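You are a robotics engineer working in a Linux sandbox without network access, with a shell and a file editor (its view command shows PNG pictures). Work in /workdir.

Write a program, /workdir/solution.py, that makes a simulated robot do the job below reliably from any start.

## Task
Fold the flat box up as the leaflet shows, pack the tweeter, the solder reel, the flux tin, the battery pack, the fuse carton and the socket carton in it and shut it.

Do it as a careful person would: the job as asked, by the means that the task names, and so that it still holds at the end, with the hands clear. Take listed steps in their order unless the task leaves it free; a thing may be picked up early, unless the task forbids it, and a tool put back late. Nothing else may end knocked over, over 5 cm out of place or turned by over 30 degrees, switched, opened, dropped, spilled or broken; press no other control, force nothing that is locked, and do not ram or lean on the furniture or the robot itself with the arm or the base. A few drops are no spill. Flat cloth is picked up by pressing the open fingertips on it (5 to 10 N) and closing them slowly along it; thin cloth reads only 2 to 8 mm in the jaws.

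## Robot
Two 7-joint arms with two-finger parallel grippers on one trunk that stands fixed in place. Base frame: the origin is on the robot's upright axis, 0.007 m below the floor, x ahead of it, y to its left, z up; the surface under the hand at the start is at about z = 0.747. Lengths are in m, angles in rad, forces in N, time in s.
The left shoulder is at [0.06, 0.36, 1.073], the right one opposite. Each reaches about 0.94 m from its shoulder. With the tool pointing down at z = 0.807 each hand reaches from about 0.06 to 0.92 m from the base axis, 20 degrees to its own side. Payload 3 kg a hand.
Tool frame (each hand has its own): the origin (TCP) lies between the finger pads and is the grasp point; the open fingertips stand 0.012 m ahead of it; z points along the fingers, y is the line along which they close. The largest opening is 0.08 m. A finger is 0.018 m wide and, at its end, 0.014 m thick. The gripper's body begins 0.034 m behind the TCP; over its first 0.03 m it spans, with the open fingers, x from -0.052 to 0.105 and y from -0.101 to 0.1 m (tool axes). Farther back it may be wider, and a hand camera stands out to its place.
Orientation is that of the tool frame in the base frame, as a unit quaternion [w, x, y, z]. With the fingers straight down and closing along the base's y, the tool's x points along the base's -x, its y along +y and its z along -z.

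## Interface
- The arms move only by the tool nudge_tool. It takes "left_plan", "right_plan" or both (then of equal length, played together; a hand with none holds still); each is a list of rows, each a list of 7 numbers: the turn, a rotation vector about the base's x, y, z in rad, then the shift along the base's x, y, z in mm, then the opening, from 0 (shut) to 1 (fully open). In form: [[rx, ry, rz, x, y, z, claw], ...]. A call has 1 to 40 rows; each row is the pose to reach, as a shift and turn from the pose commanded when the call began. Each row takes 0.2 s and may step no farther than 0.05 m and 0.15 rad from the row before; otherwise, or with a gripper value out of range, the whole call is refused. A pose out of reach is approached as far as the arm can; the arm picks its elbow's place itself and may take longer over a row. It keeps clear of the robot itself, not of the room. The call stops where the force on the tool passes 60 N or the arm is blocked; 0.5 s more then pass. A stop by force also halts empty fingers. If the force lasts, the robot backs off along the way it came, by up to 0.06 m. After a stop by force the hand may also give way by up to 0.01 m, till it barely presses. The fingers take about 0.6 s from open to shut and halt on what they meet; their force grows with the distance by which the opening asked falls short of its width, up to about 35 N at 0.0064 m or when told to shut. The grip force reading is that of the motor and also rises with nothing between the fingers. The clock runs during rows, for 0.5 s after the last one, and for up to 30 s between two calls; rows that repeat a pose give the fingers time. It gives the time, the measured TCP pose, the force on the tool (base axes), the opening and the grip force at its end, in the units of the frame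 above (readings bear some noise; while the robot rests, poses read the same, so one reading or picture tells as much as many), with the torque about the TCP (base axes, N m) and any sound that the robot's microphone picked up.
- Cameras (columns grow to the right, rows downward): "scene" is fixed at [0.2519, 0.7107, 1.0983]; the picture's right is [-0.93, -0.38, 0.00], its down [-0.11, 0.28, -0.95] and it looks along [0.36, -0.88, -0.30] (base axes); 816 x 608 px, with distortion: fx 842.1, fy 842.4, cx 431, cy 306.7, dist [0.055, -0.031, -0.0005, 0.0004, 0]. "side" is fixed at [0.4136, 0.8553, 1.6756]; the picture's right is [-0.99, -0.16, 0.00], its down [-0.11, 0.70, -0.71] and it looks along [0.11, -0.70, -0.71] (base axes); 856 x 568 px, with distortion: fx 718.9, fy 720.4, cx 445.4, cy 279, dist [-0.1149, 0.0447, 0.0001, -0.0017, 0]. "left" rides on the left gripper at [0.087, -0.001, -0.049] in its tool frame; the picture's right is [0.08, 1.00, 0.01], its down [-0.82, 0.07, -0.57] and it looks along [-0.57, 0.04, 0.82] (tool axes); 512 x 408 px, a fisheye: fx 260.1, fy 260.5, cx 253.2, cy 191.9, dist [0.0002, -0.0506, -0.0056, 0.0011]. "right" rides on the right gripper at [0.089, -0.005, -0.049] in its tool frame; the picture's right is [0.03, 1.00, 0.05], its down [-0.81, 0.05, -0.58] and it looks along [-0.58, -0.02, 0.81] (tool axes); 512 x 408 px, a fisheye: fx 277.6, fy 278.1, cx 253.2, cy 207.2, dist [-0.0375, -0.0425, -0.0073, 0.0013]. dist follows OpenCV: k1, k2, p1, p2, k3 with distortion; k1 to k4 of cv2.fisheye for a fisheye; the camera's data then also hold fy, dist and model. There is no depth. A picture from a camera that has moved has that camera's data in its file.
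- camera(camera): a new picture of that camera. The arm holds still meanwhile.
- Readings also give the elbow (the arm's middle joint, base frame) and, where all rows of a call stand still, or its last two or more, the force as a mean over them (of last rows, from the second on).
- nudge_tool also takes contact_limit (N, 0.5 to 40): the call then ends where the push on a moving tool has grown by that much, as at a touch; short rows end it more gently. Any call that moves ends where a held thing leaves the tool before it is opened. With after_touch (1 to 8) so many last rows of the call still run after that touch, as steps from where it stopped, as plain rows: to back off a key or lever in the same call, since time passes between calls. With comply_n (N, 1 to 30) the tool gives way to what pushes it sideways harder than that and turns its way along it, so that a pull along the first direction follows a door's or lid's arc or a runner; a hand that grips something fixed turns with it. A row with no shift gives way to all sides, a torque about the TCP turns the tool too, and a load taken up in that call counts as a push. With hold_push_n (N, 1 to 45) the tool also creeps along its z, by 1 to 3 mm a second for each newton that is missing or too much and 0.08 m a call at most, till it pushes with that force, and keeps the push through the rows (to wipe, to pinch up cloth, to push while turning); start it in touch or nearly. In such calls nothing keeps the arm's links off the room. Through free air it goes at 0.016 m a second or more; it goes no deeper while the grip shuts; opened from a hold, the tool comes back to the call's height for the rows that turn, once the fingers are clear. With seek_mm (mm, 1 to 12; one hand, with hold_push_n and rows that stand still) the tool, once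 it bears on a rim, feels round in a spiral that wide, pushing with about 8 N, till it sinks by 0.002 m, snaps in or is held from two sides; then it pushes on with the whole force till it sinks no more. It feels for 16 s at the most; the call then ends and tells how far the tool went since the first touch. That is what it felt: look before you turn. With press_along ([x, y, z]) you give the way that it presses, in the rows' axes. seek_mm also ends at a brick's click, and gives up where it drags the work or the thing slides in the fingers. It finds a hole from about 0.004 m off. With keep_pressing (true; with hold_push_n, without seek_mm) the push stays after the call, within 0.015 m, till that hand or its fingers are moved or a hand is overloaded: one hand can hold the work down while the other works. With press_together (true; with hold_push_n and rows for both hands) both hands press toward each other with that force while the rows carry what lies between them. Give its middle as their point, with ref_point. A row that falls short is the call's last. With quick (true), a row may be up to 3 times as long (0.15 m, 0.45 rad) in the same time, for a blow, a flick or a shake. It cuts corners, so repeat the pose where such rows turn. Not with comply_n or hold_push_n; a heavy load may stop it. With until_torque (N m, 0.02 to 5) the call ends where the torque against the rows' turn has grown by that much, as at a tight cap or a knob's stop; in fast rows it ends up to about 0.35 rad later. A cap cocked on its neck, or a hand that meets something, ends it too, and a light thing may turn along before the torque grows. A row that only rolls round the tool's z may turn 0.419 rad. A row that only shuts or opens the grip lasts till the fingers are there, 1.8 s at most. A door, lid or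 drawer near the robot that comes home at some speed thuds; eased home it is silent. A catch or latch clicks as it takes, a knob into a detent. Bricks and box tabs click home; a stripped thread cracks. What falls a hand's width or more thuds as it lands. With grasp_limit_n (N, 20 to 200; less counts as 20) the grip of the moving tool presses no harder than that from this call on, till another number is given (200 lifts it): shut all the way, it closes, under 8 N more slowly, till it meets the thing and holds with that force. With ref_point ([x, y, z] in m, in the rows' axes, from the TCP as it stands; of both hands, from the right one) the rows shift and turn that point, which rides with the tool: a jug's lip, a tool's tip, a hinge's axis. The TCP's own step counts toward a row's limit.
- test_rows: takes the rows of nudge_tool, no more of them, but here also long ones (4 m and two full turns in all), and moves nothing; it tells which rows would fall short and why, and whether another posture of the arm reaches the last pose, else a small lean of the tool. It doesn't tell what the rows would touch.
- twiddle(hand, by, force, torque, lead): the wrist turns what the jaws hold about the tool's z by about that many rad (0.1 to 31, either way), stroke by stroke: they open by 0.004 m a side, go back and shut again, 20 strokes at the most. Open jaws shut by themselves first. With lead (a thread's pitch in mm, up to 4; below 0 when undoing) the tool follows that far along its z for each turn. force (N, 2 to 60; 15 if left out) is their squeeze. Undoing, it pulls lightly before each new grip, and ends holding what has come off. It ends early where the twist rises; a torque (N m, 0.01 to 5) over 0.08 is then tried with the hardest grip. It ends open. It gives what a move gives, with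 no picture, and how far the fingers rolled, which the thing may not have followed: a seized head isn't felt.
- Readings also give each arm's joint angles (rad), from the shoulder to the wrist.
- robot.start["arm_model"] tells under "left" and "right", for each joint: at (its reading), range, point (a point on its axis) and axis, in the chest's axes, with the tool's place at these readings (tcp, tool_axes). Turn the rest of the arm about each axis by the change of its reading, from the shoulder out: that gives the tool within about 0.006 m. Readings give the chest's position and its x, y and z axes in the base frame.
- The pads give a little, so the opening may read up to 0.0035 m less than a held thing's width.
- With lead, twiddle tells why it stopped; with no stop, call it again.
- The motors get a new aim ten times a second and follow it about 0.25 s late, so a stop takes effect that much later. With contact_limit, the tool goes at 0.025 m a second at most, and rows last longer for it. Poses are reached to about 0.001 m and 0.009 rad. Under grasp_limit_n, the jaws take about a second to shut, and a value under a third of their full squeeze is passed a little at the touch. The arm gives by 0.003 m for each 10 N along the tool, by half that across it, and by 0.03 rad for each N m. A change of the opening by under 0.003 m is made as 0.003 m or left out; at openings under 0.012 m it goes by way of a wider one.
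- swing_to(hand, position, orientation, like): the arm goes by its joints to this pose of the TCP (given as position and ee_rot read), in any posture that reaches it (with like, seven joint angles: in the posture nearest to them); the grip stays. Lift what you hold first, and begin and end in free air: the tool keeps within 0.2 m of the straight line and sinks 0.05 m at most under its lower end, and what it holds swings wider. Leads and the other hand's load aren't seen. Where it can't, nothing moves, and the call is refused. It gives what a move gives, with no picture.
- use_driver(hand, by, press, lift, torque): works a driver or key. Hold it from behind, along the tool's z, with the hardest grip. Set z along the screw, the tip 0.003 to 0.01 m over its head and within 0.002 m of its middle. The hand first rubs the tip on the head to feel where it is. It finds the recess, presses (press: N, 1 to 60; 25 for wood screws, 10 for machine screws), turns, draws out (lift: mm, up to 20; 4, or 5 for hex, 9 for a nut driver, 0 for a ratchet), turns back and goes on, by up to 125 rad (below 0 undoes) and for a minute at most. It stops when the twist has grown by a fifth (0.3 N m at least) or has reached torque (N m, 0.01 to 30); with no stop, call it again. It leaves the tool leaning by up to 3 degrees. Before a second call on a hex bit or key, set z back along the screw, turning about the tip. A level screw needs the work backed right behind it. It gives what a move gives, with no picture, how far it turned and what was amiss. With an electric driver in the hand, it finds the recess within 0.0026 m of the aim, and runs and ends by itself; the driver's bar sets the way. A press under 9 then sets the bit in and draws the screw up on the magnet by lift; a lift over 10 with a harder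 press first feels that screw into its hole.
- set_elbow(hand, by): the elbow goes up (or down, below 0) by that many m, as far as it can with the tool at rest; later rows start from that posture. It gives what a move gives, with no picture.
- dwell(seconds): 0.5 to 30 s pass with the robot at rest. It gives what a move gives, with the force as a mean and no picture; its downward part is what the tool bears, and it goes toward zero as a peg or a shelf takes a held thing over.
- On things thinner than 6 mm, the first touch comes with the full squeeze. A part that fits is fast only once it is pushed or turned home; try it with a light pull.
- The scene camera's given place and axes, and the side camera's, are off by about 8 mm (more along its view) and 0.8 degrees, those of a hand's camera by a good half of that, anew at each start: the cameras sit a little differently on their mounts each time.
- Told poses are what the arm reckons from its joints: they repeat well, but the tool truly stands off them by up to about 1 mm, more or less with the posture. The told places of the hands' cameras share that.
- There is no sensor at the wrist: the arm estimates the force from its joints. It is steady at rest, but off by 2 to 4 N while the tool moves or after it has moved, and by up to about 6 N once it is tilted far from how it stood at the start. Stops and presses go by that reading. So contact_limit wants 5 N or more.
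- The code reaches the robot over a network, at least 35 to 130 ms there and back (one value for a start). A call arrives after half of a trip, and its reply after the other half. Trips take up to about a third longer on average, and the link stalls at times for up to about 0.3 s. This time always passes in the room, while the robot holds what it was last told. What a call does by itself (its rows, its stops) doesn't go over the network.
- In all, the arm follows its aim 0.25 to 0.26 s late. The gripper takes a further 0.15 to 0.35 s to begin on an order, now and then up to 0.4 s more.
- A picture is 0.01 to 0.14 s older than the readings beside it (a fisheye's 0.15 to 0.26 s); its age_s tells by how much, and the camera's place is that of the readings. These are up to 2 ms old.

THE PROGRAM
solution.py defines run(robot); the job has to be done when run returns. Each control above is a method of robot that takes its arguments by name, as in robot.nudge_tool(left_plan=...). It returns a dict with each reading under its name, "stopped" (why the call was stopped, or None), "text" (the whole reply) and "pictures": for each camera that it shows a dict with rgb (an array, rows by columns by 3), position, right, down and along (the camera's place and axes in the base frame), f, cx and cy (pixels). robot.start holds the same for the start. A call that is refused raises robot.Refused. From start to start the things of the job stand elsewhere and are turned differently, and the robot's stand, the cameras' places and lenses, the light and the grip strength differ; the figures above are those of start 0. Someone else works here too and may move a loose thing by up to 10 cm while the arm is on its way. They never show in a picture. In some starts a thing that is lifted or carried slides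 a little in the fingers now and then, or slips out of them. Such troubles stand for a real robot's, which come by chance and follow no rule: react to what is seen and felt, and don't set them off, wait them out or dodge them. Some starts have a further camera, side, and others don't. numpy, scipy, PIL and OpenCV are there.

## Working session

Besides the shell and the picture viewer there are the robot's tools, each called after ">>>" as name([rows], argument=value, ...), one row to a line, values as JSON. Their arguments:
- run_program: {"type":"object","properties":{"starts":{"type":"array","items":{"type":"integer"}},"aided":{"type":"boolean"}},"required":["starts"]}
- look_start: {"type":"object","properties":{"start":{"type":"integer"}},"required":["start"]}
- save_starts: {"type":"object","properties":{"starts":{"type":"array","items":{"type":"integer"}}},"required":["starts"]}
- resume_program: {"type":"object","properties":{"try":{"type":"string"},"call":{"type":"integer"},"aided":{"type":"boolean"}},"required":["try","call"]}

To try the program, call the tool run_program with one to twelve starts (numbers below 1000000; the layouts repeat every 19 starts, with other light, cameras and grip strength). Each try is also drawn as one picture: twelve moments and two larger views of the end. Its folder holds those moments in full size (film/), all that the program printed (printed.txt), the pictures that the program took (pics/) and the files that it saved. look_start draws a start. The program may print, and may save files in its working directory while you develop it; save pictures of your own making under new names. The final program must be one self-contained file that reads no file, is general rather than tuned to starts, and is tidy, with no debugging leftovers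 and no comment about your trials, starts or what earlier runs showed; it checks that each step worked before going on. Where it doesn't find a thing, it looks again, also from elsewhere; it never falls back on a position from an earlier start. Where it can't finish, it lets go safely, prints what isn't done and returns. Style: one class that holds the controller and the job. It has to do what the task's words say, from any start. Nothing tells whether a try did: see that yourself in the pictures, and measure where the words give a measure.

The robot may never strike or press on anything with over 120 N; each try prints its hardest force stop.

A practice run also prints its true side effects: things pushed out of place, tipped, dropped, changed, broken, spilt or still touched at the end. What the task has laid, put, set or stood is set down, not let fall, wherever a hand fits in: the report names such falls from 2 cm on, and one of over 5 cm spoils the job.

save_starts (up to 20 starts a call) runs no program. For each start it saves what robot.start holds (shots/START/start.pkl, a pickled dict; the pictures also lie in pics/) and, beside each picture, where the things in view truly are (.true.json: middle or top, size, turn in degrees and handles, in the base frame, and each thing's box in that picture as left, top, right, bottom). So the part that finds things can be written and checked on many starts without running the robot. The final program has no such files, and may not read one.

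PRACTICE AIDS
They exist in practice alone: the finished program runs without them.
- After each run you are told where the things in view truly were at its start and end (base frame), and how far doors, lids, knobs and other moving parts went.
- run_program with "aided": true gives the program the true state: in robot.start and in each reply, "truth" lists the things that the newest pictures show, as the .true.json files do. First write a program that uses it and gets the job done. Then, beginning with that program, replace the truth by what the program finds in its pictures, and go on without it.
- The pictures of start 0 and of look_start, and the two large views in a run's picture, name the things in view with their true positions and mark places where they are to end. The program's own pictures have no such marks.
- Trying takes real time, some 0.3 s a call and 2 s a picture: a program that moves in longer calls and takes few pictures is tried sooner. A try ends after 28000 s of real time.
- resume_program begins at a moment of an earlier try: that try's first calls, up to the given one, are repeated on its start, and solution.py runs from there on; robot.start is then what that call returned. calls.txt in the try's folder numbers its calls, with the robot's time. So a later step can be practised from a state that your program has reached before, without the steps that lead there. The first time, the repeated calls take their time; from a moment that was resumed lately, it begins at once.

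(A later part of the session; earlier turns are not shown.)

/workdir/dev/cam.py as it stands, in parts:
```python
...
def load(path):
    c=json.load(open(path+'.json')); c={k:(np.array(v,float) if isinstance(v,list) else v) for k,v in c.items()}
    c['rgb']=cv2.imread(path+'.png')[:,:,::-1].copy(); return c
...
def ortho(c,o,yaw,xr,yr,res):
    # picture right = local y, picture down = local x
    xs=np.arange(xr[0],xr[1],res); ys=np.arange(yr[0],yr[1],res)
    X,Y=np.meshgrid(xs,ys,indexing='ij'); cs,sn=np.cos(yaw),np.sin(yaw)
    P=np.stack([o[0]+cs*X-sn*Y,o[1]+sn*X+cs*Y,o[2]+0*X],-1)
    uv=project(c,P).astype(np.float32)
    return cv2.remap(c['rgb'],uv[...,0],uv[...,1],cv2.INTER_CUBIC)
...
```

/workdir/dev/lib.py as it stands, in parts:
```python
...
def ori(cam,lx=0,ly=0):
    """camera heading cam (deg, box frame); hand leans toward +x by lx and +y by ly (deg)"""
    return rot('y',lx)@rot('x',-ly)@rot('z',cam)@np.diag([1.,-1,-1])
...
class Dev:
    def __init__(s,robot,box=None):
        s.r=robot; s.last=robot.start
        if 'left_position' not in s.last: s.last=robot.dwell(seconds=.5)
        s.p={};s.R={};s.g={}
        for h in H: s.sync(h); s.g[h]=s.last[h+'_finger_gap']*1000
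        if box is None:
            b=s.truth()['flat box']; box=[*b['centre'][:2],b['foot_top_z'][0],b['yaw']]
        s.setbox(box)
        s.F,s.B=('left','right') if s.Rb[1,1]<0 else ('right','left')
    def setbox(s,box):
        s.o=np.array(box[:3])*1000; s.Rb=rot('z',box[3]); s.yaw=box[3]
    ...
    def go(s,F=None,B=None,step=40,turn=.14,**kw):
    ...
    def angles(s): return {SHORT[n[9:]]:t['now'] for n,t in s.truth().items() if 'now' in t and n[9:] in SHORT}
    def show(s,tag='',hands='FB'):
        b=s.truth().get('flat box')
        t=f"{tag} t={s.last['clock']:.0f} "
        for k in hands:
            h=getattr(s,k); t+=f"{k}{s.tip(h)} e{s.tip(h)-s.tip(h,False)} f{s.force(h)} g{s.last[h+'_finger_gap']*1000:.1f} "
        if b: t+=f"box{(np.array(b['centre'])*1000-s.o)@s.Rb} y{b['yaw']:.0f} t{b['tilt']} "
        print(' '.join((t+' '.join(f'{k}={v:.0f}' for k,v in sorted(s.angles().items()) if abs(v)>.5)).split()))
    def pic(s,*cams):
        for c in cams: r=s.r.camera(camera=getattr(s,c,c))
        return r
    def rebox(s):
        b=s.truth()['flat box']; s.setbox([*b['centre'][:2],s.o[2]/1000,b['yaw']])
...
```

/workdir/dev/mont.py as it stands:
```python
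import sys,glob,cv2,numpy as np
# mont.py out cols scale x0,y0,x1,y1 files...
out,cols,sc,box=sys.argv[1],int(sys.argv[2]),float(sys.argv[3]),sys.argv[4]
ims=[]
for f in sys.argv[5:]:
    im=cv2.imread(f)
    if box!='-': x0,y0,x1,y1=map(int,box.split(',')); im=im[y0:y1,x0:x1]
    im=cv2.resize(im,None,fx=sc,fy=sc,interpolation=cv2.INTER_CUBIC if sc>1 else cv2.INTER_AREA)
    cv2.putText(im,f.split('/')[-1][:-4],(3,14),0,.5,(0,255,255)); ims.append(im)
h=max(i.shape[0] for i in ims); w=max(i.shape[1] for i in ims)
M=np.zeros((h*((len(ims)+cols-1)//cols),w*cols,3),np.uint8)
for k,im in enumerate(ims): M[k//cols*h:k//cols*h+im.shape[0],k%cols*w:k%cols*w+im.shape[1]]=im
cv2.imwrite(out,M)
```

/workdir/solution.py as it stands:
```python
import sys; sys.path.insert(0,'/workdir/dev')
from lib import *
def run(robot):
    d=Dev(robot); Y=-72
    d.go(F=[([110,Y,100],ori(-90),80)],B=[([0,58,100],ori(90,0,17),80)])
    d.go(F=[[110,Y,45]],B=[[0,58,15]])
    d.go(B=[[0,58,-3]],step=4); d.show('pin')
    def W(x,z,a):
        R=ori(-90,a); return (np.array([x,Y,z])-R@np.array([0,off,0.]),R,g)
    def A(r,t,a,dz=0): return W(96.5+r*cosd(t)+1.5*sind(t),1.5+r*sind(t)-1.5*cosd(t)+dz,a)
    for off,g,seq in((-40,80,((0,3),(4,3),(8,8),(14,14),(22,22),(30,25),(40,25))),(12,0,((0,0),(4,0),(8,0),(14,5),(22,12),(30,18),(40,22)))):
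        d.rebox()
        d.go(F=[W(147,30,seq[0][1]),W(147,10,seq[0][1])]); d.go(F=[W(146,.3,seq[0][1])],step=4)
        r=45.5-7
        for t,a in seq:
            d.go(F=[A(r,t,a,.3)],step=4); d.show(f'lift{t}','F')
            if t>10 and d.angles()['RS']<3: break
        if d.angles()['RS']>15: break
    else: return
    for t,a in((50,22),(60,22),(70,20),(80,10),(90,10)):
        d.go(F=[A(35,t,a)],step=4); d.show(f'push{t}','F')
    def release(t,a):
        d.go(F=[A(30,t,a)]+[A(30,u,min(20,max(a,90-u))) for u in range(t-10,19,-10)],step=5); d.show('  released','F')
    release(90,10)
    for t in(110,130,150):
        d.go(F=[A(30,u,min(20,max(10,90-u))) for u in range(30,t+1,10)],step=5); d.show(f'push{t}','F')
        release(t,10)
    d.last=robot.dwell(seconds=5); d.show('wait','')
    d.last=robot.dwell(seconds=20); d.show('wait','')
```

>>> run_program(starts=[15], aided=true)

```text
start 15: the program ran to its end; ended at 20 s after 16 calls; force stops 1, the hardest at 60 N; side effects: spares is still touched; picture: runs/012_start15/film.png
truly, at the start (base frame, m): flat box middle [0.625, -0.066, 0.749], turned -172.0 degrees; tweeter middle [0.507, 0.227, 0.757], turned -139.0 degrees; flat box inside top [0.626, -0.068, 0.75], turned -172.0 degrees; solder reel middle [0.694, -0.443, 0.758], turned 102.0 degrees; flux tin middle [0.763, 0.136, 0.756], turned -8.0 degrees; battery pack middle [0.554, -0.494, 0.756], turned 16.0 degrees; fuse carton middle [0.66, 0.265, 0.756], turned 53.0 degrees; socket carton middle [0.5, -0.303, 0.757], turned 67.0 degrees; flat box inner wall middle [0.604, 0.088, 0.749], turned to 0.0 degrees (shut 90.0, open 0.0); flat box left front ear middle [0.728, 0.056, 0.749], turned to -0.0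 degrees (shut 90.0, open 0.0); flat box wall top middle [0.607, 0.063, 0.749], turned to -0.0 degrees (shut 90.0, open 0.0); flat box front wall middle [0.611, 0.037, 0.749], turned to -0.0 degrees (shut 90.0, open 0.0); flat box lid middle [0.654, -0.267, 0.749], turned to 0.0 degrees (shut 90.0, open 0.0); flat box lid flap middle [0.667, -0.361, 0.749], turned to 0.0 degrees (shut 90.0, open 0.0); flat box right lid wing middle [0.546, -0.285, 0.749], turned to 0.0 degrees (shut 90.0, open 0.0); flat box left side middle [0.743, -0.049, 0.749], turned to 0.0 degrees (shut 90.0, open 0.0)
truly, at the end (base frame, m): flat box middle [0.636, -0.067, 0.749], turned -175.0 degrees; tweeter middle [0.507, 0.227, 0.757], turned -139.0 degrees; flat box inside top [0.636, -0.069, 0.75], turned -175.0 degrees; solder reel middle [0.694, -0.443, 0.758], turned 102.0 degrees; flux tin middle [0.763, 0.136, 0.756], turned -8.0 degrees; battery pack middle [0.554, -0.494, 0.756], turned 16.0 degrees; fuse carton middle [0.66, 0.265, 0.756], turned 53.0 degrees; flat box back wall middle [0.646, -0.171, 0.749], turned to -0.0 degrees (shut 90.0, open 0.0); flat box right front ear middle [0.508, 0.028, 0.749], turned to -0.0 degrees (shut 90.0, open 0.0); flat box right side middle [0.518, -0.078, 0.749], turned to 1.3 degrees (shut 90.0, open 0.0); flat box right back ear middle [0.528, -0.181, 0.75], turned to 1.0 degrees (shut 90.0, open 0.0); flat box left back ear middle [0.764, -0.159, 0.749], turned to 1.3 degrees (shut 90.0, open 0.0); flat box left side middle [0.755, -0.056, 0.749], turned to 0.0 degrees (shut 90.0, open 0.0); flat box lid middle [0.655, -0.269, 0.749], turned to -0.0 degrees (shut 90.0, open 0.0); flat box front wall middle [0.626, 0.037, 0.749],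 turned to 0.1 degrees (shut 90.0, open 0.0); flat box wall top middle [0.624, 0.063, 0.749], turned to -0.1 degrees (shut 90.0, open 0.0)
truly, parts that move: flat box inner wall turns from 90 (shut) to 0 (open) degrees: 0 at the start, 0 to 0 on the way, -0 at the end; flat box left front ear turns from 90 (shut) to 0 (open) degrees: -0 at the start, -0 to -0 on the way, -0 at the end; flat box wall top turns from 90 (shut) to 0 (open) degrees: -0 at the start, -0.1 to -0 on the way, -0.1 at the end; flat box front wall turns from 90 (shut) to 0 (open) degrees: -0 at the start, -0 to 0.1 on the way, 0.1 at the end; flat box lid turns from 90 (shut) to 0 (open) degrees: 0 at the start, 0 to 0 on the way, -0 at the end; flat box lid flap turns from 90 (shut) to 0 (open) degrees: 0 at the start, 0 to 0 on the way, 0 at the end; flat box right lid wing turns from 90 (shut) to 0 (open) degrees: 0 at the start, 0 to 0 on the way, 0 at the end; flat box left side turns from 90 (shut) to 0 (open) degrees: 0 at the start, 0 to 0 on the way, 0 at the end
pin t=6 F[110. -72.5 45.7] e[ 0. -0.5 0.7] f[ 0.2 -0.3 2.2] g80.0 B[-1. 57.2 5.9] e[-1. -0.8 8.9] f[ 3.9 -0.4 19.3] g80.0 box[-2. 0.3 2. ] y-172 t0
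lift0 t=9 F[ 97.3 -72.7 2.8] e[ 2.3 -0.7 0.4] f[5.7 0.1 2.6] g80.0 box[-3. 0.4 2. ] y-173 t0
lift4 t=10 F[ 97.4 -72.6 3.8] e[ 2.3 -0.6 -1.3] f[ 3.9 -1. 0.9] g80.0 box[-3. 0.4 2. ] y-173 t0 RS=1
lift8 t=11 F[ 96.7 -73.3 10. ] e[ 1.5 -1.3 -1.2] f[ 4.6 -2.2 -0.6] g80.0 box[-3. 0.4 2. ] y-173 t0 RS=5
lift14 t=12 F[ 97.1 -73.1 18.2] e[ 1.7 -1.1 -1.1] f[ 4. -3.8 -0.7] g80.0 box[-4. 0.6 2. ] y-173 t0 RS=8
   ! ['stopped in row 3 (right hand): the force on the tool passed its limit at 60 N (the readings are from after the stop); the commanded pose is now the measured one']
lift22 t=14 F[ 97.2 -72.6 28.1] e[0. 0. 0.] f[-2. -0.4 0.9] g80.0 box[-3. 0.4 2. ] y-173 t0 LBE=1 RBE=1
lift0 t=18 F[147.7 -72.5 0.7] e[ 0.7 -0.5 0.4] f[ 3. -2. 2.7] g0.0 box[-4.7 2.6 2. ] y-174 t0 LBE=1 RBE=1
lift4 t=19 F[147.7 -72. 2.2] e[ 0.7 -0. -0.8] f[ 1.5 -0.4 0.9] g0.0 box[-4.7 2.6 2. ] y-174 t0 LBE=1 RBE=1 RS=1
lift8 t=19 F[147. -72. 5.7] e[0.1 0. 0. ] f[ 0.8 -1. 0.8] g0.0 box[-5.7 2.7 3. ] y-174 t1 BW=1 LBE=1 RBE=1 RS=2
lift14 t=20 F[145.5 -71.9 9. ] e[-0.7 0.1 0.4] f[ 0.5 -0.8 1.3] g0.0 box[-5.8 1.7 2. ] y-175 t0 LBE=1 RBE=1 RS=1
```

```bash
cd /workdir; cat > dev/p.sh <<'E'
#!/bin/bash
# printed text of the newest run, less its last 1900 bytes (the run's reply shows those)
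d=$(ls -d /workdir/runs/* | tail -1); head -c -1900 $d/printed.txt
E
chmod +x dev/p.sh; dev/p.sh
```

```text
(no output)
```

```bash
cd /workdir; python3 - <<'E'
s=open('solution.py').read()
a=s.index("    for off,g,seq"); b=s.index("    for t,a in((50")
s=s[:a]+'''    off,g=12,0
    d.rebox()
    d.go(F=[W(150,30,0),W(147,10,0)]); d.go(F=[W(146,0,0)],step=4)
    r=45.5-6.5
    d.go(F=[A(r+2,0,0)]+[A(r,t,0) for t in(5,10,15,20)],step=4); d.show('lift20','F')
    for t in(30,40,50,60):
        d.go(F=[A(r,t-5,0),A(r,t,0)],step=4); d.show(f'lift{t}','F')
        if d.angles()['RS']<3: return
'''+s[b:].replace("(50,22),(60,22),(70,20)","(70,10)")
open('solution.py','w').write(s)
E
```

```text
(no output)
```

>>> run_program(starts=[15], aided=true)

```text
start 15: the program ran to its end; ended at 77 s after 22 calls; force stops 0; side effects: spares is still touched; spares right side is still touched; picture: runs/013_start15/film.png
truly, at the start (base frame, m): flat box middle [0.625, -0.066, 0.749], turned -172.0 degrees; tweeter middle [0.507, 0.227, 0.757], turned -139.0 degrees; flat box inside top [0.626, -0.068, 0.75], turned -172.0 degrees; solder reel middle [0.694, -0.443, 0.758], turned 102.0 degrees; flux tin middle [0.763, 0.136, 0.756], turned -8.0 degrees; battery pack middle [0.554, -0.494, 0.756], turned 16.0 degrees; fuse carton middle [0.66, 0.265, 0.756], turned 53.0 degrees; socket carton middle [0.5, -0.303, 0.757], turned 67.0 degrees; flat box inner wall middle [0.604, 0.088, 0.749], turned to 0.0 degrees (shut 90.0, open 0.0); flat box left front ear middle [0.728, 0.056, 0.749], turned to -0.0 degrees (shut 90.0, open 0.0); flat box wall top middle [0.607, 0.063, 0.749], turned to -0.0 degrees (shut 90.0, open 0.0); flat box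 front wall middle [0.611, 0.037, 0.749], turned to -0.0 degrees (shut 90.0, open 0.0); flat box lid middle [0.654, -0.267, 0.749], turned to 0.0 degrees (shut 90.0, open 0.0); flat box lid flap middle [0.667, -0.361, 0.749], turned to 0.0 degrees (shut 90.0, open 0.0); flat box right lid wing middle [0.546, -0.285, 0.749], turned to 0.0 degrees (shut 90.0, open 0.0); flat box left side middle [0.743, -0.049, 0.749], turned to 0.0 degrees (shut 90.0, open 0.0)
truly, at the end (base frame, m): flat box middle [0.631, -0.067, 0.749], turned -174.0 degrees; tweeter middle [0.507, 0.227, 0.757], turned -139.0 degrees; flat box inside top [0.631, -0.068, 0.75], turned -174.0 degrees; solder reel middle [0.694, -0.443, 0.758], turned 102.0 degrees; flux tin middle [0.763, 0.136, 0.756], turned -8.0 degrees; battery pack middle [0.554, -0.494, 0.756], turned 16.0 degrees; fuse carton middle [0.66, 0.265, 0.756], turned 53.0 degrees; flat box back wall middle [0.642, -0.171, 0.749], turned to 0.1 degrees (shut 90.0, open 0.0); flat box right front ear middle [0.502, 0.027, 0.751], turned to -0.1 degrees (shut 90.0, open 0.0); flat box right side middle [0.512, -0.079, 0.751], turned to 5.9 degrees (shut 90.0, open 0.0); flat box right back ear middle [0.523, -0.182, 0.752], turned to 1.3 degrees (shut 90.0, open 0.0); flat box left back ear middle [0.76, -0.158, 0.749], turned to 1.2 degrees (shut 90.0, open 0.0); flat box left side middle [0.749, -0.055, 0.749], turned to 0.0 degrees (shut 90.0, open 0.0); flat box lid middle [0.652, -0.269, 0.749], turned to -0.1 degrees (shut 90.0, open 0.0); flat box front wall middle [0.62, 0.037, 0.749], turned to 0.0 degrees (shut 90.0, open 0.0); flat box wall top middle [0.618, 0.063, 0.749], turned to -0.0 degrees (shut 90.0, open 0.0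)
truly, parts that move: flat box inner wall turns from 90 (shut) to 0 (open) degrees: 0 at the start, 0 to 0 on the way, -0 at the end; flat box left front ear turns from 90 (shut) to 0 (open) degrees: -0 at the start, -0 to -0 on the way, -0 at the end; flat box wall top turns from 90 (shut) to 0 (open) degrees: -0 at the start, -0 to -0 on the way, -0 at the end; flat box front wall turns from 90 (shut) to 0 (open) degrees: -0 at the start, -0 to -0 on the way, 0 at the end; flat box lid turns from 90 (shut) to 0 (open) degrees: 0 at the start, -0.1 to 0 on the way, -0.1 at the end; flat box lid flap turns from 90 (shut) to 0 (open) degrees: 0 at the start, 0 to 0 on the way, 0 at the end; flat box right lid wing turns from 90 (shut) to 0 (open) degrees: 0 at the start, 0 to 0 on the way, 0 at the end; flat box left side turns from 90 (shut) to 0 (open) degrees: 0 at the start, 0 to 0 on the way, 0 at the end
pin t=6 F[110.1 -72.6 45.9] e[ 0.1 -0.6 0.9] f[ 0. -0.4 2. ] g80.0 B[-1. 57.8 5.7] e[-1. -0.2 8.7] f[ 4.2 -1.3 20.4] g80.0 box[-1. 0.1 2. ] y-172 t0
lift20 t=10 F[148.3 -73.2 11.9] e[ 2.6 -1.2 -1.5] f[ 4.9 -1.6 -1.8] g0.0 box[-4. 0.6 4. ] y-173 t2 BW=2 LBE=2 RBE=1 RS=9
lift30 t=11 F[146.6 -73.2 17.4] e[ 3.6 -1.2 -2.3] f[ 6.3 -0.9 -1.2] g0.0 box[-5. 0.7 6. ] y-173 t3 BW=3 LBE=3 RBE=2 RS=11
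lift40 t=12 F[143.6 -73.6 22.7] e[ 4.3 -1.6 -2.7] f[ 8.7 -3.2 -1. ] g0.0 box[-6.8 2. 8. ] y-174 t4 BW=4 LBE=4 RBE=3 RS=14
lift50 t=13 F[139. -74. 27.6] e[ 4.3 -2. -2.8] f[ 9.5 -3.7 -1.3] g0.0 box[-8.6 3.2 7. ] y-175 t4 BW=4 LBE=4 RBE=2 RS=21
lift60 t=14 F[128.8 -72. 34.4] e[-0.5 -0. -0.1] f[-0.4 -0.8 0.3] g0.0 box[-5.7 2.8 2. ] y-174 t0 LBE=1 RBE=1 RS=8
push70 t=15 F[121.3 -73. 31.8] e[-0.4 -1. -0. ] f[-0.9 -0.7 0.7] g0.0 box[-5.7 2.8 2. ] y-174 t0 LBE=1 RBE=1 RS=8
push80 t=16 F[115.5 -72.5 34.3] e[-0.4 -0.5 0.7] f[-1.1 -0.5 0.6] g0.0 box[-5.7 2.8 2. ] y-174 t0 LBE=1 RBE=1 RS=8
push90 t=17 F[109.7 -72.8 34.5] e[-0.2 -0.8 0.1] f[-0.3 -0.6 1.4] g0.0 box[-5.8 1.8 2. ] y-174 t0 LBE=1 RBE=1 RS=8
released t=21 F[136.4 -71.9 6.9] e[-0.1 0.1 0.7] f[-0.2 -1.3 1.6] g0.0 box[-5.8 1.8 2. ] y-174 t0 LBE=1 RBE=1 RS=6
push110 t=25 F[ 99.4 -72.6 28.3] e[-0.1 -0.6 0.2] f[-0.4 -0.5 -0.1] g0.0 box[-5.8 1.8 2. ] y-174 t0 LBE=1 RBE=1 RS=7
released t=29 F[136.2 -72.6 6.7] e[-0.3 -0.6 0.5] f[-0.5 -0.4 1.2] g0.0 box[-4.8 1.7 2. ] y-174 t0 LBE=1 RBE=1 RS=6
push130 t=34 F[ 89.8 -72.7 23.2] e[-0.4 -0.7 -0.2] f[-1.1 -0.1 0.7] g0.0 box[-4.8 1.7 2. ] y-174 t0 LBE=1 RBE=1 RS=7
released t=39 F[136.3 -72.7 7.2] e[-0.2 -0.7 1. ] f[-1.4 -1. 4. ] g0.0 box[-4.8 1.7 2. ] y-174 t0 LBE=1 RBE=1 RS=6
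push150 t=45 F[ 82.8 -73.1 16. ] e[-0.3 -1.1 0.3] f[-0.6 -0.3 1.6] g0.0 box[-4.8 1.7 2. ] y-174 t0 LBE=1 RBE=1 RS=7
released t=51 F[136.6 -72.2 6.8] e[ 0.1 -0.2 0.6] f[-0.4 -0.2 2.3] g0.0 box[-4.8 1.7 2. ] y-174 t0 LBE=1 RBE=1 RS=6
wait t=57 box[-4.8 1.7 2. ] y-174 t0 LBE=1 RBE=1 RS=6
wait t=77 box[-4.8 1.7 2. ] y-174 t0 LBE=1 RBE=1 RS=6
```

```bash
cd /workdir; dev/p.sh
```

```text
pin t=6 F[110.1 -72.6 45.9] e[ 0.1 -0.6 0.9] f[ 0. -0.4 2. ] g80.0 B[-1. 57.8 5.7] e[-1. -0.2 8.7] f[ 4.2 -1.3 2
```

```bash
cd /workdir
python3 - <<'E'
import sys; sys.path.insert(0,'/workdir/dev')
from cam import *
import glob
xr,yr,res=(.25,1.1),(-.7,.65),.0033
ims=[]
for s in range(19):
    th={}
    for f in sorted(glob.glob(f'/workdir/shots/{s}/pics/*.true.json')):
        for t in json.load(open(f))['things']: th[t['name']]=t
    z=th['flat box']['foot_top_z'][0]
    im=ortho(load(f'/workdir/shots/{s}/pics/000_scene'),[0,0,z],0,xr,yr,res)
    im=np.clip(im*(200/np.percentile(im,97)),0,255).astype(np.uint8)
    for x in np.arange(.3,1.1,.1):
        for y in np.arange(-.6,.61,.1): cv2.circle(im,(int((y-yr[0])/res),int((x-xr[0])/res)),2 if abs(y)<.01 and abs(x-.5)<.01 else 0,(255,255,0),-1)
    im=im[::-1,::-1].copy(); cv2.putText(im,str(s),(3,20),0,.7,(255,255,0),2); ims.append(im)
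ims.append(ims[0]*0)
cv2.imwrite('/workdir/dev/a.png',np.vstack([np.hstack(ims[i:i+4]) for i in range(0,20,4)])[:,:,::-1])
E
```

```text
(no output)
```

View /workdir/dev/a.png

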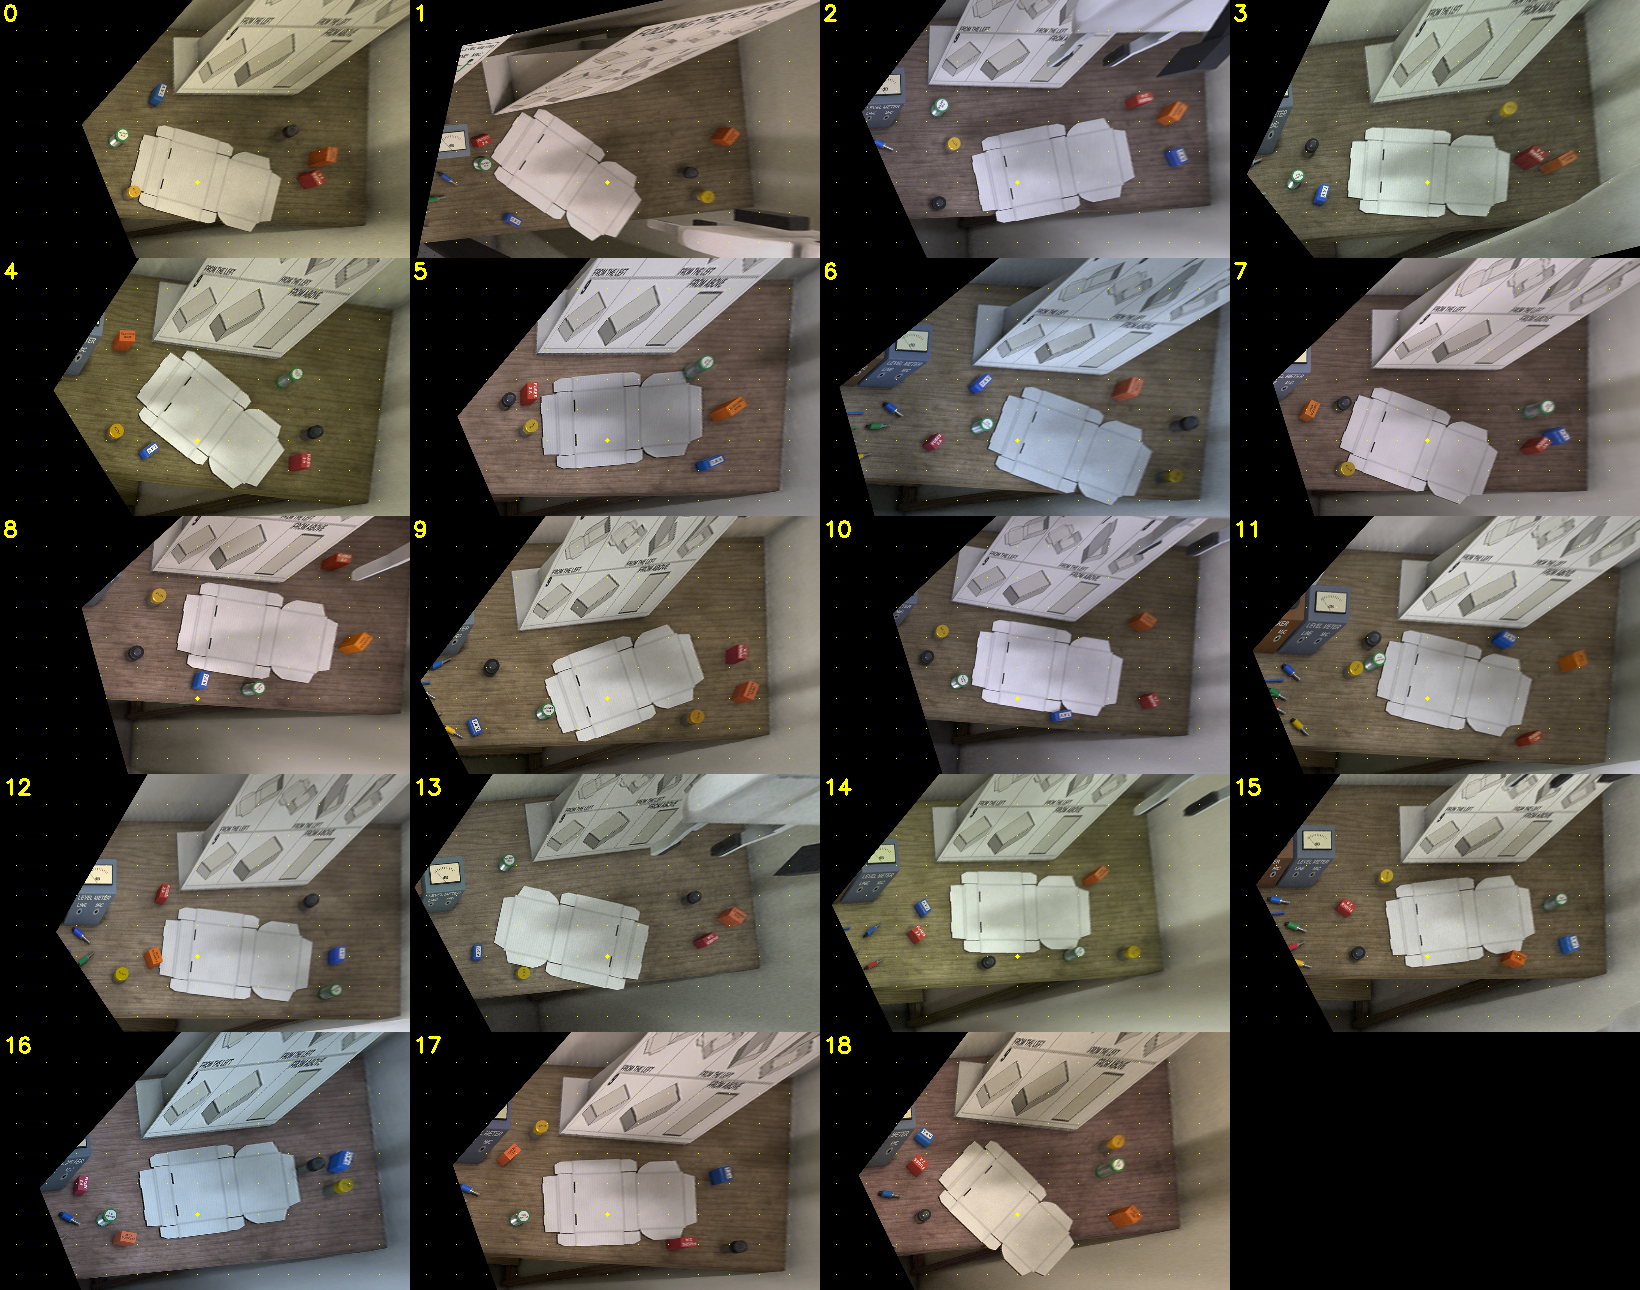

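```bash
cd /workdir
cat > dev/kin.py <<'E'
import numpy as np, pickle
from scipy.spatial.transform import Rotation as Rot
ST=pickle.load(open('/workdir/shots/0/start.pkl','rb'))
def rodr(a,t):
    K=np.array([[0,-a[2],a[1]],[a[2],0,-a[0]],[-a[1],a[0],0]]); return np.eye(3)+np.sin(t)*K+(1-np.cos(t))*K@K
class Arm:
    def __init__(s,h):
        m=ST['arm_model'][h]; c=np.array([0,0,1.073]); s.h=h
        s.at=np.array(m['at']); s.rng=np.array(m['range']); s.pt=np.array(m['point'])+c; s.ax=np.array(m['axis']); s.ax/=np.linalg.norm(s.ax,axis=1)[:,None]
        s.tcp=np.array(m['tcp'])+c; s.R=Rot.from_matrix(np.array(m['tool_axes']).T).as_matrix()
        W=s.pt[4]; z5=s.ax[4]*np.sign(s.ax[4]@(W-s.pt[3])); y5=-s.ax[5]*np.sign(s.ax[5][1]); tz=s.R[:,2]
        x6=s.pt[6]-W; x6-=tz*(x6@tz); x6/=np.linalg.norm(x6)
        S=[(3,s.pt[3]+y5*.05,.06),(3,s.pt[3]-y5*.05,.06),(4,W-z5*.3,.06),
           (4,W+y5*.055,.055),(4,W+y5*.078,.055),(4,W-z5*.22,.06),(4,W+y5*.05-z5*.18,.05),(4,W+y5*.08-z5*.13,.033),(4,W+y5*.09-z5*.08,.033),
           (5,W-y5*.0,.055),(5,W+x6*.088-tz*.04,.052),(5,W+x6*.088+tz*.01,.052)]
        T=lambda x,y,z:s.tcp+s.R@np.array([x,y,z])
        S+=[(6,T(0,0,-.135),.047),(6,T(0,.06,-.122),.03)]
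        S+=[(6,T(0,y,z),r) for y in(-.075,-.04,0,.04,.075) for z,r in((-.085,.031),(-.058,.026))]
        S+=[(6,T(.094,0,-.059),.02),(6,T(.06,0,-.08),.012),(6,T(0,0,-.02),.018),(6,T(0,0,0),.013)]
        s.sl=np.array([a for a,b,c in S]); s.sp=np.array([b for a,b,c in S]); s.sr=np.array([c for a,b,c in S])
    def fk(s,q):
        R=np.eye(3); t=np.zeros(3); P=[];A=[];Rs=[];ts=[]
        for i in range(7):
            P.append(R@s.pt[i]+t); A.append(R@s.ax[i])
            r=rodr(s.ax[i],q[i]-s.at[i]); t=t+R@(s.pt[i]-r@s.pt[i]); R=R@r; Rs.append(R); ts.append(t)
        s.Rs,s.ts=np.array(Rs),np.array(ts)
        return R@s.tcp+t,R@s.R,np.array(P),np.array(A)
    def spheres(s,q):
        s.fk(q); return np.einsum('nij,nj->ni',s.Rs[s.sl],s.sp)+s.ts[s.sl]
    def step(s,q,p,R,it=6,pull=0.):
        q=q.copy()
        for _ in range(it):
            p0,R0,P,A=s.fk(q); e=np.r_[p-p0,.3*Rot.from_matrix(R@R0.T).as_rotvec()]
            if np.linalg.norm(e)<2e-4: break
            J=np.vstack([np.cross(A,p0-P).T,.3*A.T]); 
            dq=J.T@np.linalg.solve(J@J.T+1e-4*np.eye(6),e)
            lim=(q+dq<s.rng[:,0])|(q+dq>s.rng[:,1])
            if lim.any(): J[:,lim]=0; dq=J.T@np.linalg.solve(J@J.T+1e-4*np.eye(6),e)
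            q=np.clip(q+dq*min(1,.3/np.abs(dq).max()),s.rng[:,0],s.rng[:,1])
        return q,np.linalg.norm(e)
    def line(s,q,p,R):
        p0,R0,_,_=s.fk(q); rv=Rot.from_matrix(R@R0.T).as_rotvec(); n=int(max(np.linalg.norm(p-p0)/.05,np.linalg.norm(rv)/.2))+1
        for k in range(1,n+1): q,e=s.step(q,p0+(p-p0)*k/n,Rot.from_rotvec(rv*k/n).as_matrix()@R0,3 if k<n else 12)
        return q,e
    def margin(s,q): return min((q-s.rng[:,0]).min(),(s.rng[:,1]-q).min())
ARM={h:Arm(h) for h in('left','right')}
def clear(ql,qr,full=False):
    a,b=ARM['left'],ARM['right']; D=np.linalg.norm(a.spheres(ql)[:,None]-b.spheres(qr)[None],axis=2)-a.sr[:,None]-b.sr[None]
    return (D.min(),np.unravel_index(D.argmin(),D.shape)) if full else D.min()
E
python3 - <<'E'
import sys; sys.path.insert(0,'/workdir/dev')
from kin import *; from lib import *
np.set_printoptions(precision=2)
for s in range(0,8):
    d=pickle.load(open(f'/workdir/shots/{s}/start.pkl','rb')); print(d['left_joint angles'],d['right_joint angles'])
o=np.array([.625,-.066,.747]); Rb=rot('z',-172)
def Q(h,p,R):
    a=ARM[h]; q,e=a.line(a.at,o+Rb@(np.array(p)-R[:,2]*12)/1000,Rb@R); return q
for F,B in[(([20,-12,100],ori(-90)),([20,55,100],ori(90,0,15))),(([149,-63,8],ori(-90,3,-2)),([20,40,5],ori(90,0,15))),(([67,-60,45],ori(-90,14)),([0,55,5],ori(90,0,15))),(([110,-72,34],ori(-90,10)),([0,58,5],ori(90,0,17))),(([150,-66,2],ori(-90)),([0,55,5],ori(90,0,15)))]:
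    print(clear(Q('left',*F),Q('right',*B),True))
E
```

```text
[0.265, 0.129, 0.093, 1.868, -0.012, 1.148, 0.361] [0.131, -0.138, 0.094, 2.471, 0.017, 0.808, 0.211]
[0.037, -0.298, 0.087, 2.58, 0.031, 0.859, 0.096] [0.513, -0.082, 0.086, 2.253, 0.009, 0.969, 0.592]
[0.136, 0.075, 0.091, 2.215, -0.009, 0.853, 0.234] [0.147, -0.271, 0.147, 2.363, 0.047, 1.045, 0.265]
[0.073, -0.49, 0.075, 2.581, 0.042, 1.051, 0.12] [0.134, 0.131, 0.082, 2.044, -0.012, 0.969, 0.223]
[0.098, 0.089, 0.101, 2.18, -0.012, 0.874, 0.208] [0.133, -0.093, 0.093, 2.149, 0.01, 1.086, 0.222]
[0.058, -0.354, 0.077, 2.449, 0.03, 1.045, 0.113] [0.171, 0.175, 0.079, 2.044, -0.017, 0.923, 0.26]
[0.466, -0.014, 0.157, 2.251, 0.003, 0.902, 0.62] [0.017, -0.4, 0.021, 2.637, 0.01, 0.904, 0.03]
[0.098, 0.044, -0.023, 2.117, 0.002, 0.979, 0.073] [0.262, -0.044, 0.079, 2.217, 0.003, 0.967, 0.339]
(np.float64(0.011183171949974285), (np.int64(12), np.int64(12)))
(np.float64(0.0708397834019073), (np.int64(22), np.int64(22)))
(np.float64(0.0762396299150174), (np.int64(11), np.int64(9)))
(np.float64(0.09781385500969669), (np.int64(11), np.int64(9)))
(np.float64(0.0841242545410584), (np.int64(22), np.int64(22)))
```

```bash
cd /workdir; cat > solution.py <<'E'
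import sys; sys.path.insert(0,'/workdir/dev')
from lib import *
import pickle,io,contextlib
def run(robot):
    d=Dev(robot); d.setbox([.5,0,.747,180]); rng=np.random.default_rng(0); log=[]
    def rec(k): log.append((k,d.last['left_joint angles'],d.last['right_joint angles'],d.last['text']))
    rec('free')
    with contextlib.redirect_stdout(io.StringIO()):
      for i in range(36):
        RF=ori(rng.choice([-90,-90,0]),*rng.uniform(-20,25,1),rng.uniform(-25,0)); RB=ori(rng.choice([90,90,0]),*rng.uniform(-20,25,1),rng.uniform(0,25))
        x1,x2=rng.uniform(-90,90,2)
        d.go(F=[([x1,-150,120],RF,0)],B=[([x2,150,120],RB,0)]); rec('free')
        d.go(B=[[x2,40,120]]); rec('free')
        d.go(F=[[x1,100,120]],step=20); rec('meet')
        if i==0: d.pic('scene','side')
        d.go(F=[[x1,-150,120]],B=[[x2,150,120]]); rec('free')
    pickle.dump(log,open('/workdir/dev/meet.pkl','wb'))
E
```

```text
(no output)
```

>>> run_program(starts=[15], aided=true)

```text
start 15: the program ran to its end; ended at 318 s after 146 calls; force stops 5, the hardest at 122 N; side effects: none; picture: runs/014_start15/film.png
truly, at the start (base frame, m): flat box middle [0.625, -0.066, 0.749], turned -172.0 degrees; tweeter middle [0.507, 0.227, 0.757], turned -139.0 degrees; flat box inside top [0.626, -0.068, 0.75], turned -172.0 degrees; solder reel middle [0.694, -0.443, 0.758], turned 102.0 degrees; flux tin middle [0.763, 0.136, 0.756], turned -8.0 degrees; battery pack middle [0.554, -0.494, 0.756], turned 16.0 degrees; fuse carton middle [0.66, 0.265, 0.756], turned 53.0 degrees; socket carton middle [0.5, -0.303, 0.757], turned 67.0 degrees; flat box inner wall middle [0.604, 0.088, 0.749], turned to 0.0 degrees (shut 90.0, open 0.0); flat box left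 front ear middle [0.728, 0.056, 0.749], turned to -0.0 degrees (shut 90.0, open 0.0); flat box wall top middle [0.607, 0.063, 0.749], turned to -0.0 degrees (shut 90.0, open 0.0); flat box front wall middle [0.611, 0.037, 0.749], turned to -0.0 degrees (shut 90.0, open 0.0); flat box lid middle [0.654, -0.267, 0.749], turned to 0.0 degrees (shut 90.0, open 0.0); flat box lid flap middle [0.667, -0.361, 0.749], turned to 0.0 degrees (shut 90.0, open 0.0); flat box right lid wing middle [0.546, -0.285, 0.749], turned to 0.0 degrees (shut 90.0, open 0.0); flat box left side middle [0.743, -0.049, 0.749], turned to 0.0 degrees (shut 90.0, open 0.0)
truly, at the end (base frame, m): flat box middle [0.625, -0.066, 0.749], turned -172.0 degrees; tweeter middle [0.507, 0.227, 0.757], turned -139.0 degrees; flat box inside top [0.626, -0.068, 0.75], turned -172.0 degrees; solder reel middle [0.694, -0.443, 0.758], turned 102.0 degrees; flux tin middle [0.763, 0.136, 0.756], turned -8.0 degrees; battery pack middle [0.554, -0.494, 0.756], turned 16.0 degrees; fuse carton middle [0.66, 0.265, 0.756], turned 53.0 degrees; socket carton middle [0.5, -0.303, 0.757], turned 67.0 degrees; flat box right lid wing middle [0.546, -0.285, 0.749], turned to 0.0 degrees (shut 90.0, open 0.0); flat box lid middle [0.654, -0.267, 0.749], turned to 0.0 degrees (shut 90.0, open 0.0); flat box right back ear middle [0.522, -0.185, 0.749], turned to 0.0 degrees (shut 90.0, open 0.0); flat box inner wall middle [0.604, 0.088, 0.749], turned to 0.0 degrees (shut 90.0, open 0.0); flat box wall top middle [0.607, 0.063, 0.749], turned to -0.0 degrees (shut 90.0, open 0.0); flat box back wall middle [0.64, -0.169, 0.749], turned to -0.0 degrees (shut 90.0, open 0.0); flat box right front ear middle [0.493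, 0.023, 0.749], turned to -0.0 degrees (shut 90.0, open 0.0); flat box lid flap middle [0.667, -0.361, 0.749], turned to 0.0 degrees (shut 90.0, open 0.0)
truly, parts that move: flat box inner wall turns from 90 (shut) to 0 (open) degrees: 0 at the start, 0 to 0 on the way, 0 at the end; flat box left front ear turns from 90 (shut) to 0 (open) degrees: -0 at the start, -0 to -0 on the way, -0 at the end; flat box wall top turns from 90 (shut) to 0 (open) degrees: -0 at the start, -0 to -0 on the way, -0 at the end; flat box front wall turns from 90 (shut) to 0 (open) degrees: -0 at the start, -0 to -0 on the way, -0 at the end; flat box lid turns from 90 (shut) to 0 (open) degrees: 0 at the start, 0 to 0 on the way, 0 at the end; flat box lid flap turns from 90 (shut) to 0 (open) degrees: 0 at the start, 0 to 0 on the way, 0 at the end; flat box right lid wing turns from 90 (shut) to 0 (open) degrees: 0 at the start, 0 to 0 on the way, 0 at the end; flat box left side turns from 90 (shut) to 0 (open) degrees: 0 at the start, 0 to 0 on the way, 0 at the end
```

```bash
cd /workdir; python3 - <<'E'
import sys; sys.path.insert(0,'/workdir/dev')
from kin import *
import re
log=pickle.load(open('dev/meet.pkl','rb'))
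np.set_printoptions(precision=2,suppress=True,linewidth=200)
for k,a,b,t in log:
    if k=='meet':
        c,ij=clear(np.array(a),np.array(b),True); m=re.search(r'\(row \d+: ([^;]*)',t)
        print(f'{c*1000:.0f}',int(ij[0]),int(ij[1]),m and m.group(1)[-14:],np.array(a)[[0,2]],np.array(b)[[0,2]])
E
python3 dev/mont.py dev/a.png 2 .9 - $(ls -d runs/*|tail -1)/pics/00[1-9]*.png
```

```text
1 15 23 None [0.24 0.5 ] [0.18 0.28]
61 14 13  the other arm [0.16 0.44] [ 1.04 -0.49]
-17 14 20  the other arm [-0.58  1.37] [ 0.63 -0.15]
50 23 17  the other arm [-0.74  1.46] [0.48 0.23]
-6 20 22  the other arm [-0.78  1.47] [0.53 0.04]
32 12 12  the other arm [-0.61  1.42] [0.36 0.16]
-5 15 22  the other arm [-0.72  1.36] [0.35 0.14]
28 21 23 None [-0.84  1.34] [ 0.93 -0.37]
7 15 23 None [-0.59  1.34] [-0.01  0.35]
16 23 26 None [-0.33  1.4 ] [-0.13  0.43]
43 23 15  the other arm [-0.58  1.41] [-0.01  0.63]
27 16 23  the other arm [-0.7   1.43] [-0.05  0.74]
41 12 12  the other arm [-0.53  1.42] [-0.2   0.65]
64 24 21 None [-0.04  1.27] [0.01 0.6 ]
7 23 24 None [-0.35  1.43] [-0.04  0.43]
-8 22 23 None [-0.21  1.37] [-0.21  0.54]
26 24 20 None [-0.02  1.2 ] [-0.16  0.74]
46 27 27  the other arm [-0.44  1.4 ] [-0.31  0.77]
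-6 16 23 None [-0.51  1.41] [-0.18  0.64]
50 23 21  the other arm [-0.49  1.42] [-0.23  0.68]
43 22 23 None [-0.32  1.4 ] [-0.13  0.45]
-3 14 23 None [-0.34  1.44] [0.   0.34]
44 26 27 None [-0.24  1.38] [-0.23  0.45]
15 12 14 None [-0.23  1.39] [-0.12  0.6 ]
14 14 23 None [-0.39  1.42] [ 1.23 -0.69]
4 11 3  the other arm [-0.35  1.43] [ 1.02 -0.64]
34 22 23 None [-0.36  1.44] [ 0.98 -0.73]
5 14 22  the other arm [-0.52  1.41] [ 1.15 -0.77]
65 12 12  the other arm [-0.43  1.4 ] [ 1.15 -0.75]
52 12 12 None [-0.43  1.42] [ 1.17 -0.63]
40 19 15 None [-0.46  1.39] [ 1.11 -0.62]
63 11 9  the other arm [-0.52  1.36] [ 1.05 -0.67]
28 18 23 None [-0.45  1.38] [ 1.22 -0.91]
53 12 12  the other arm [-0.32  1.35] [ 1.02 -0.76]
30 15 19 None [-0.55  1.38] [ 1.06 -0.66]
41 23 19 None [-0.26  1.32] [ 0.84 -0.72]
```

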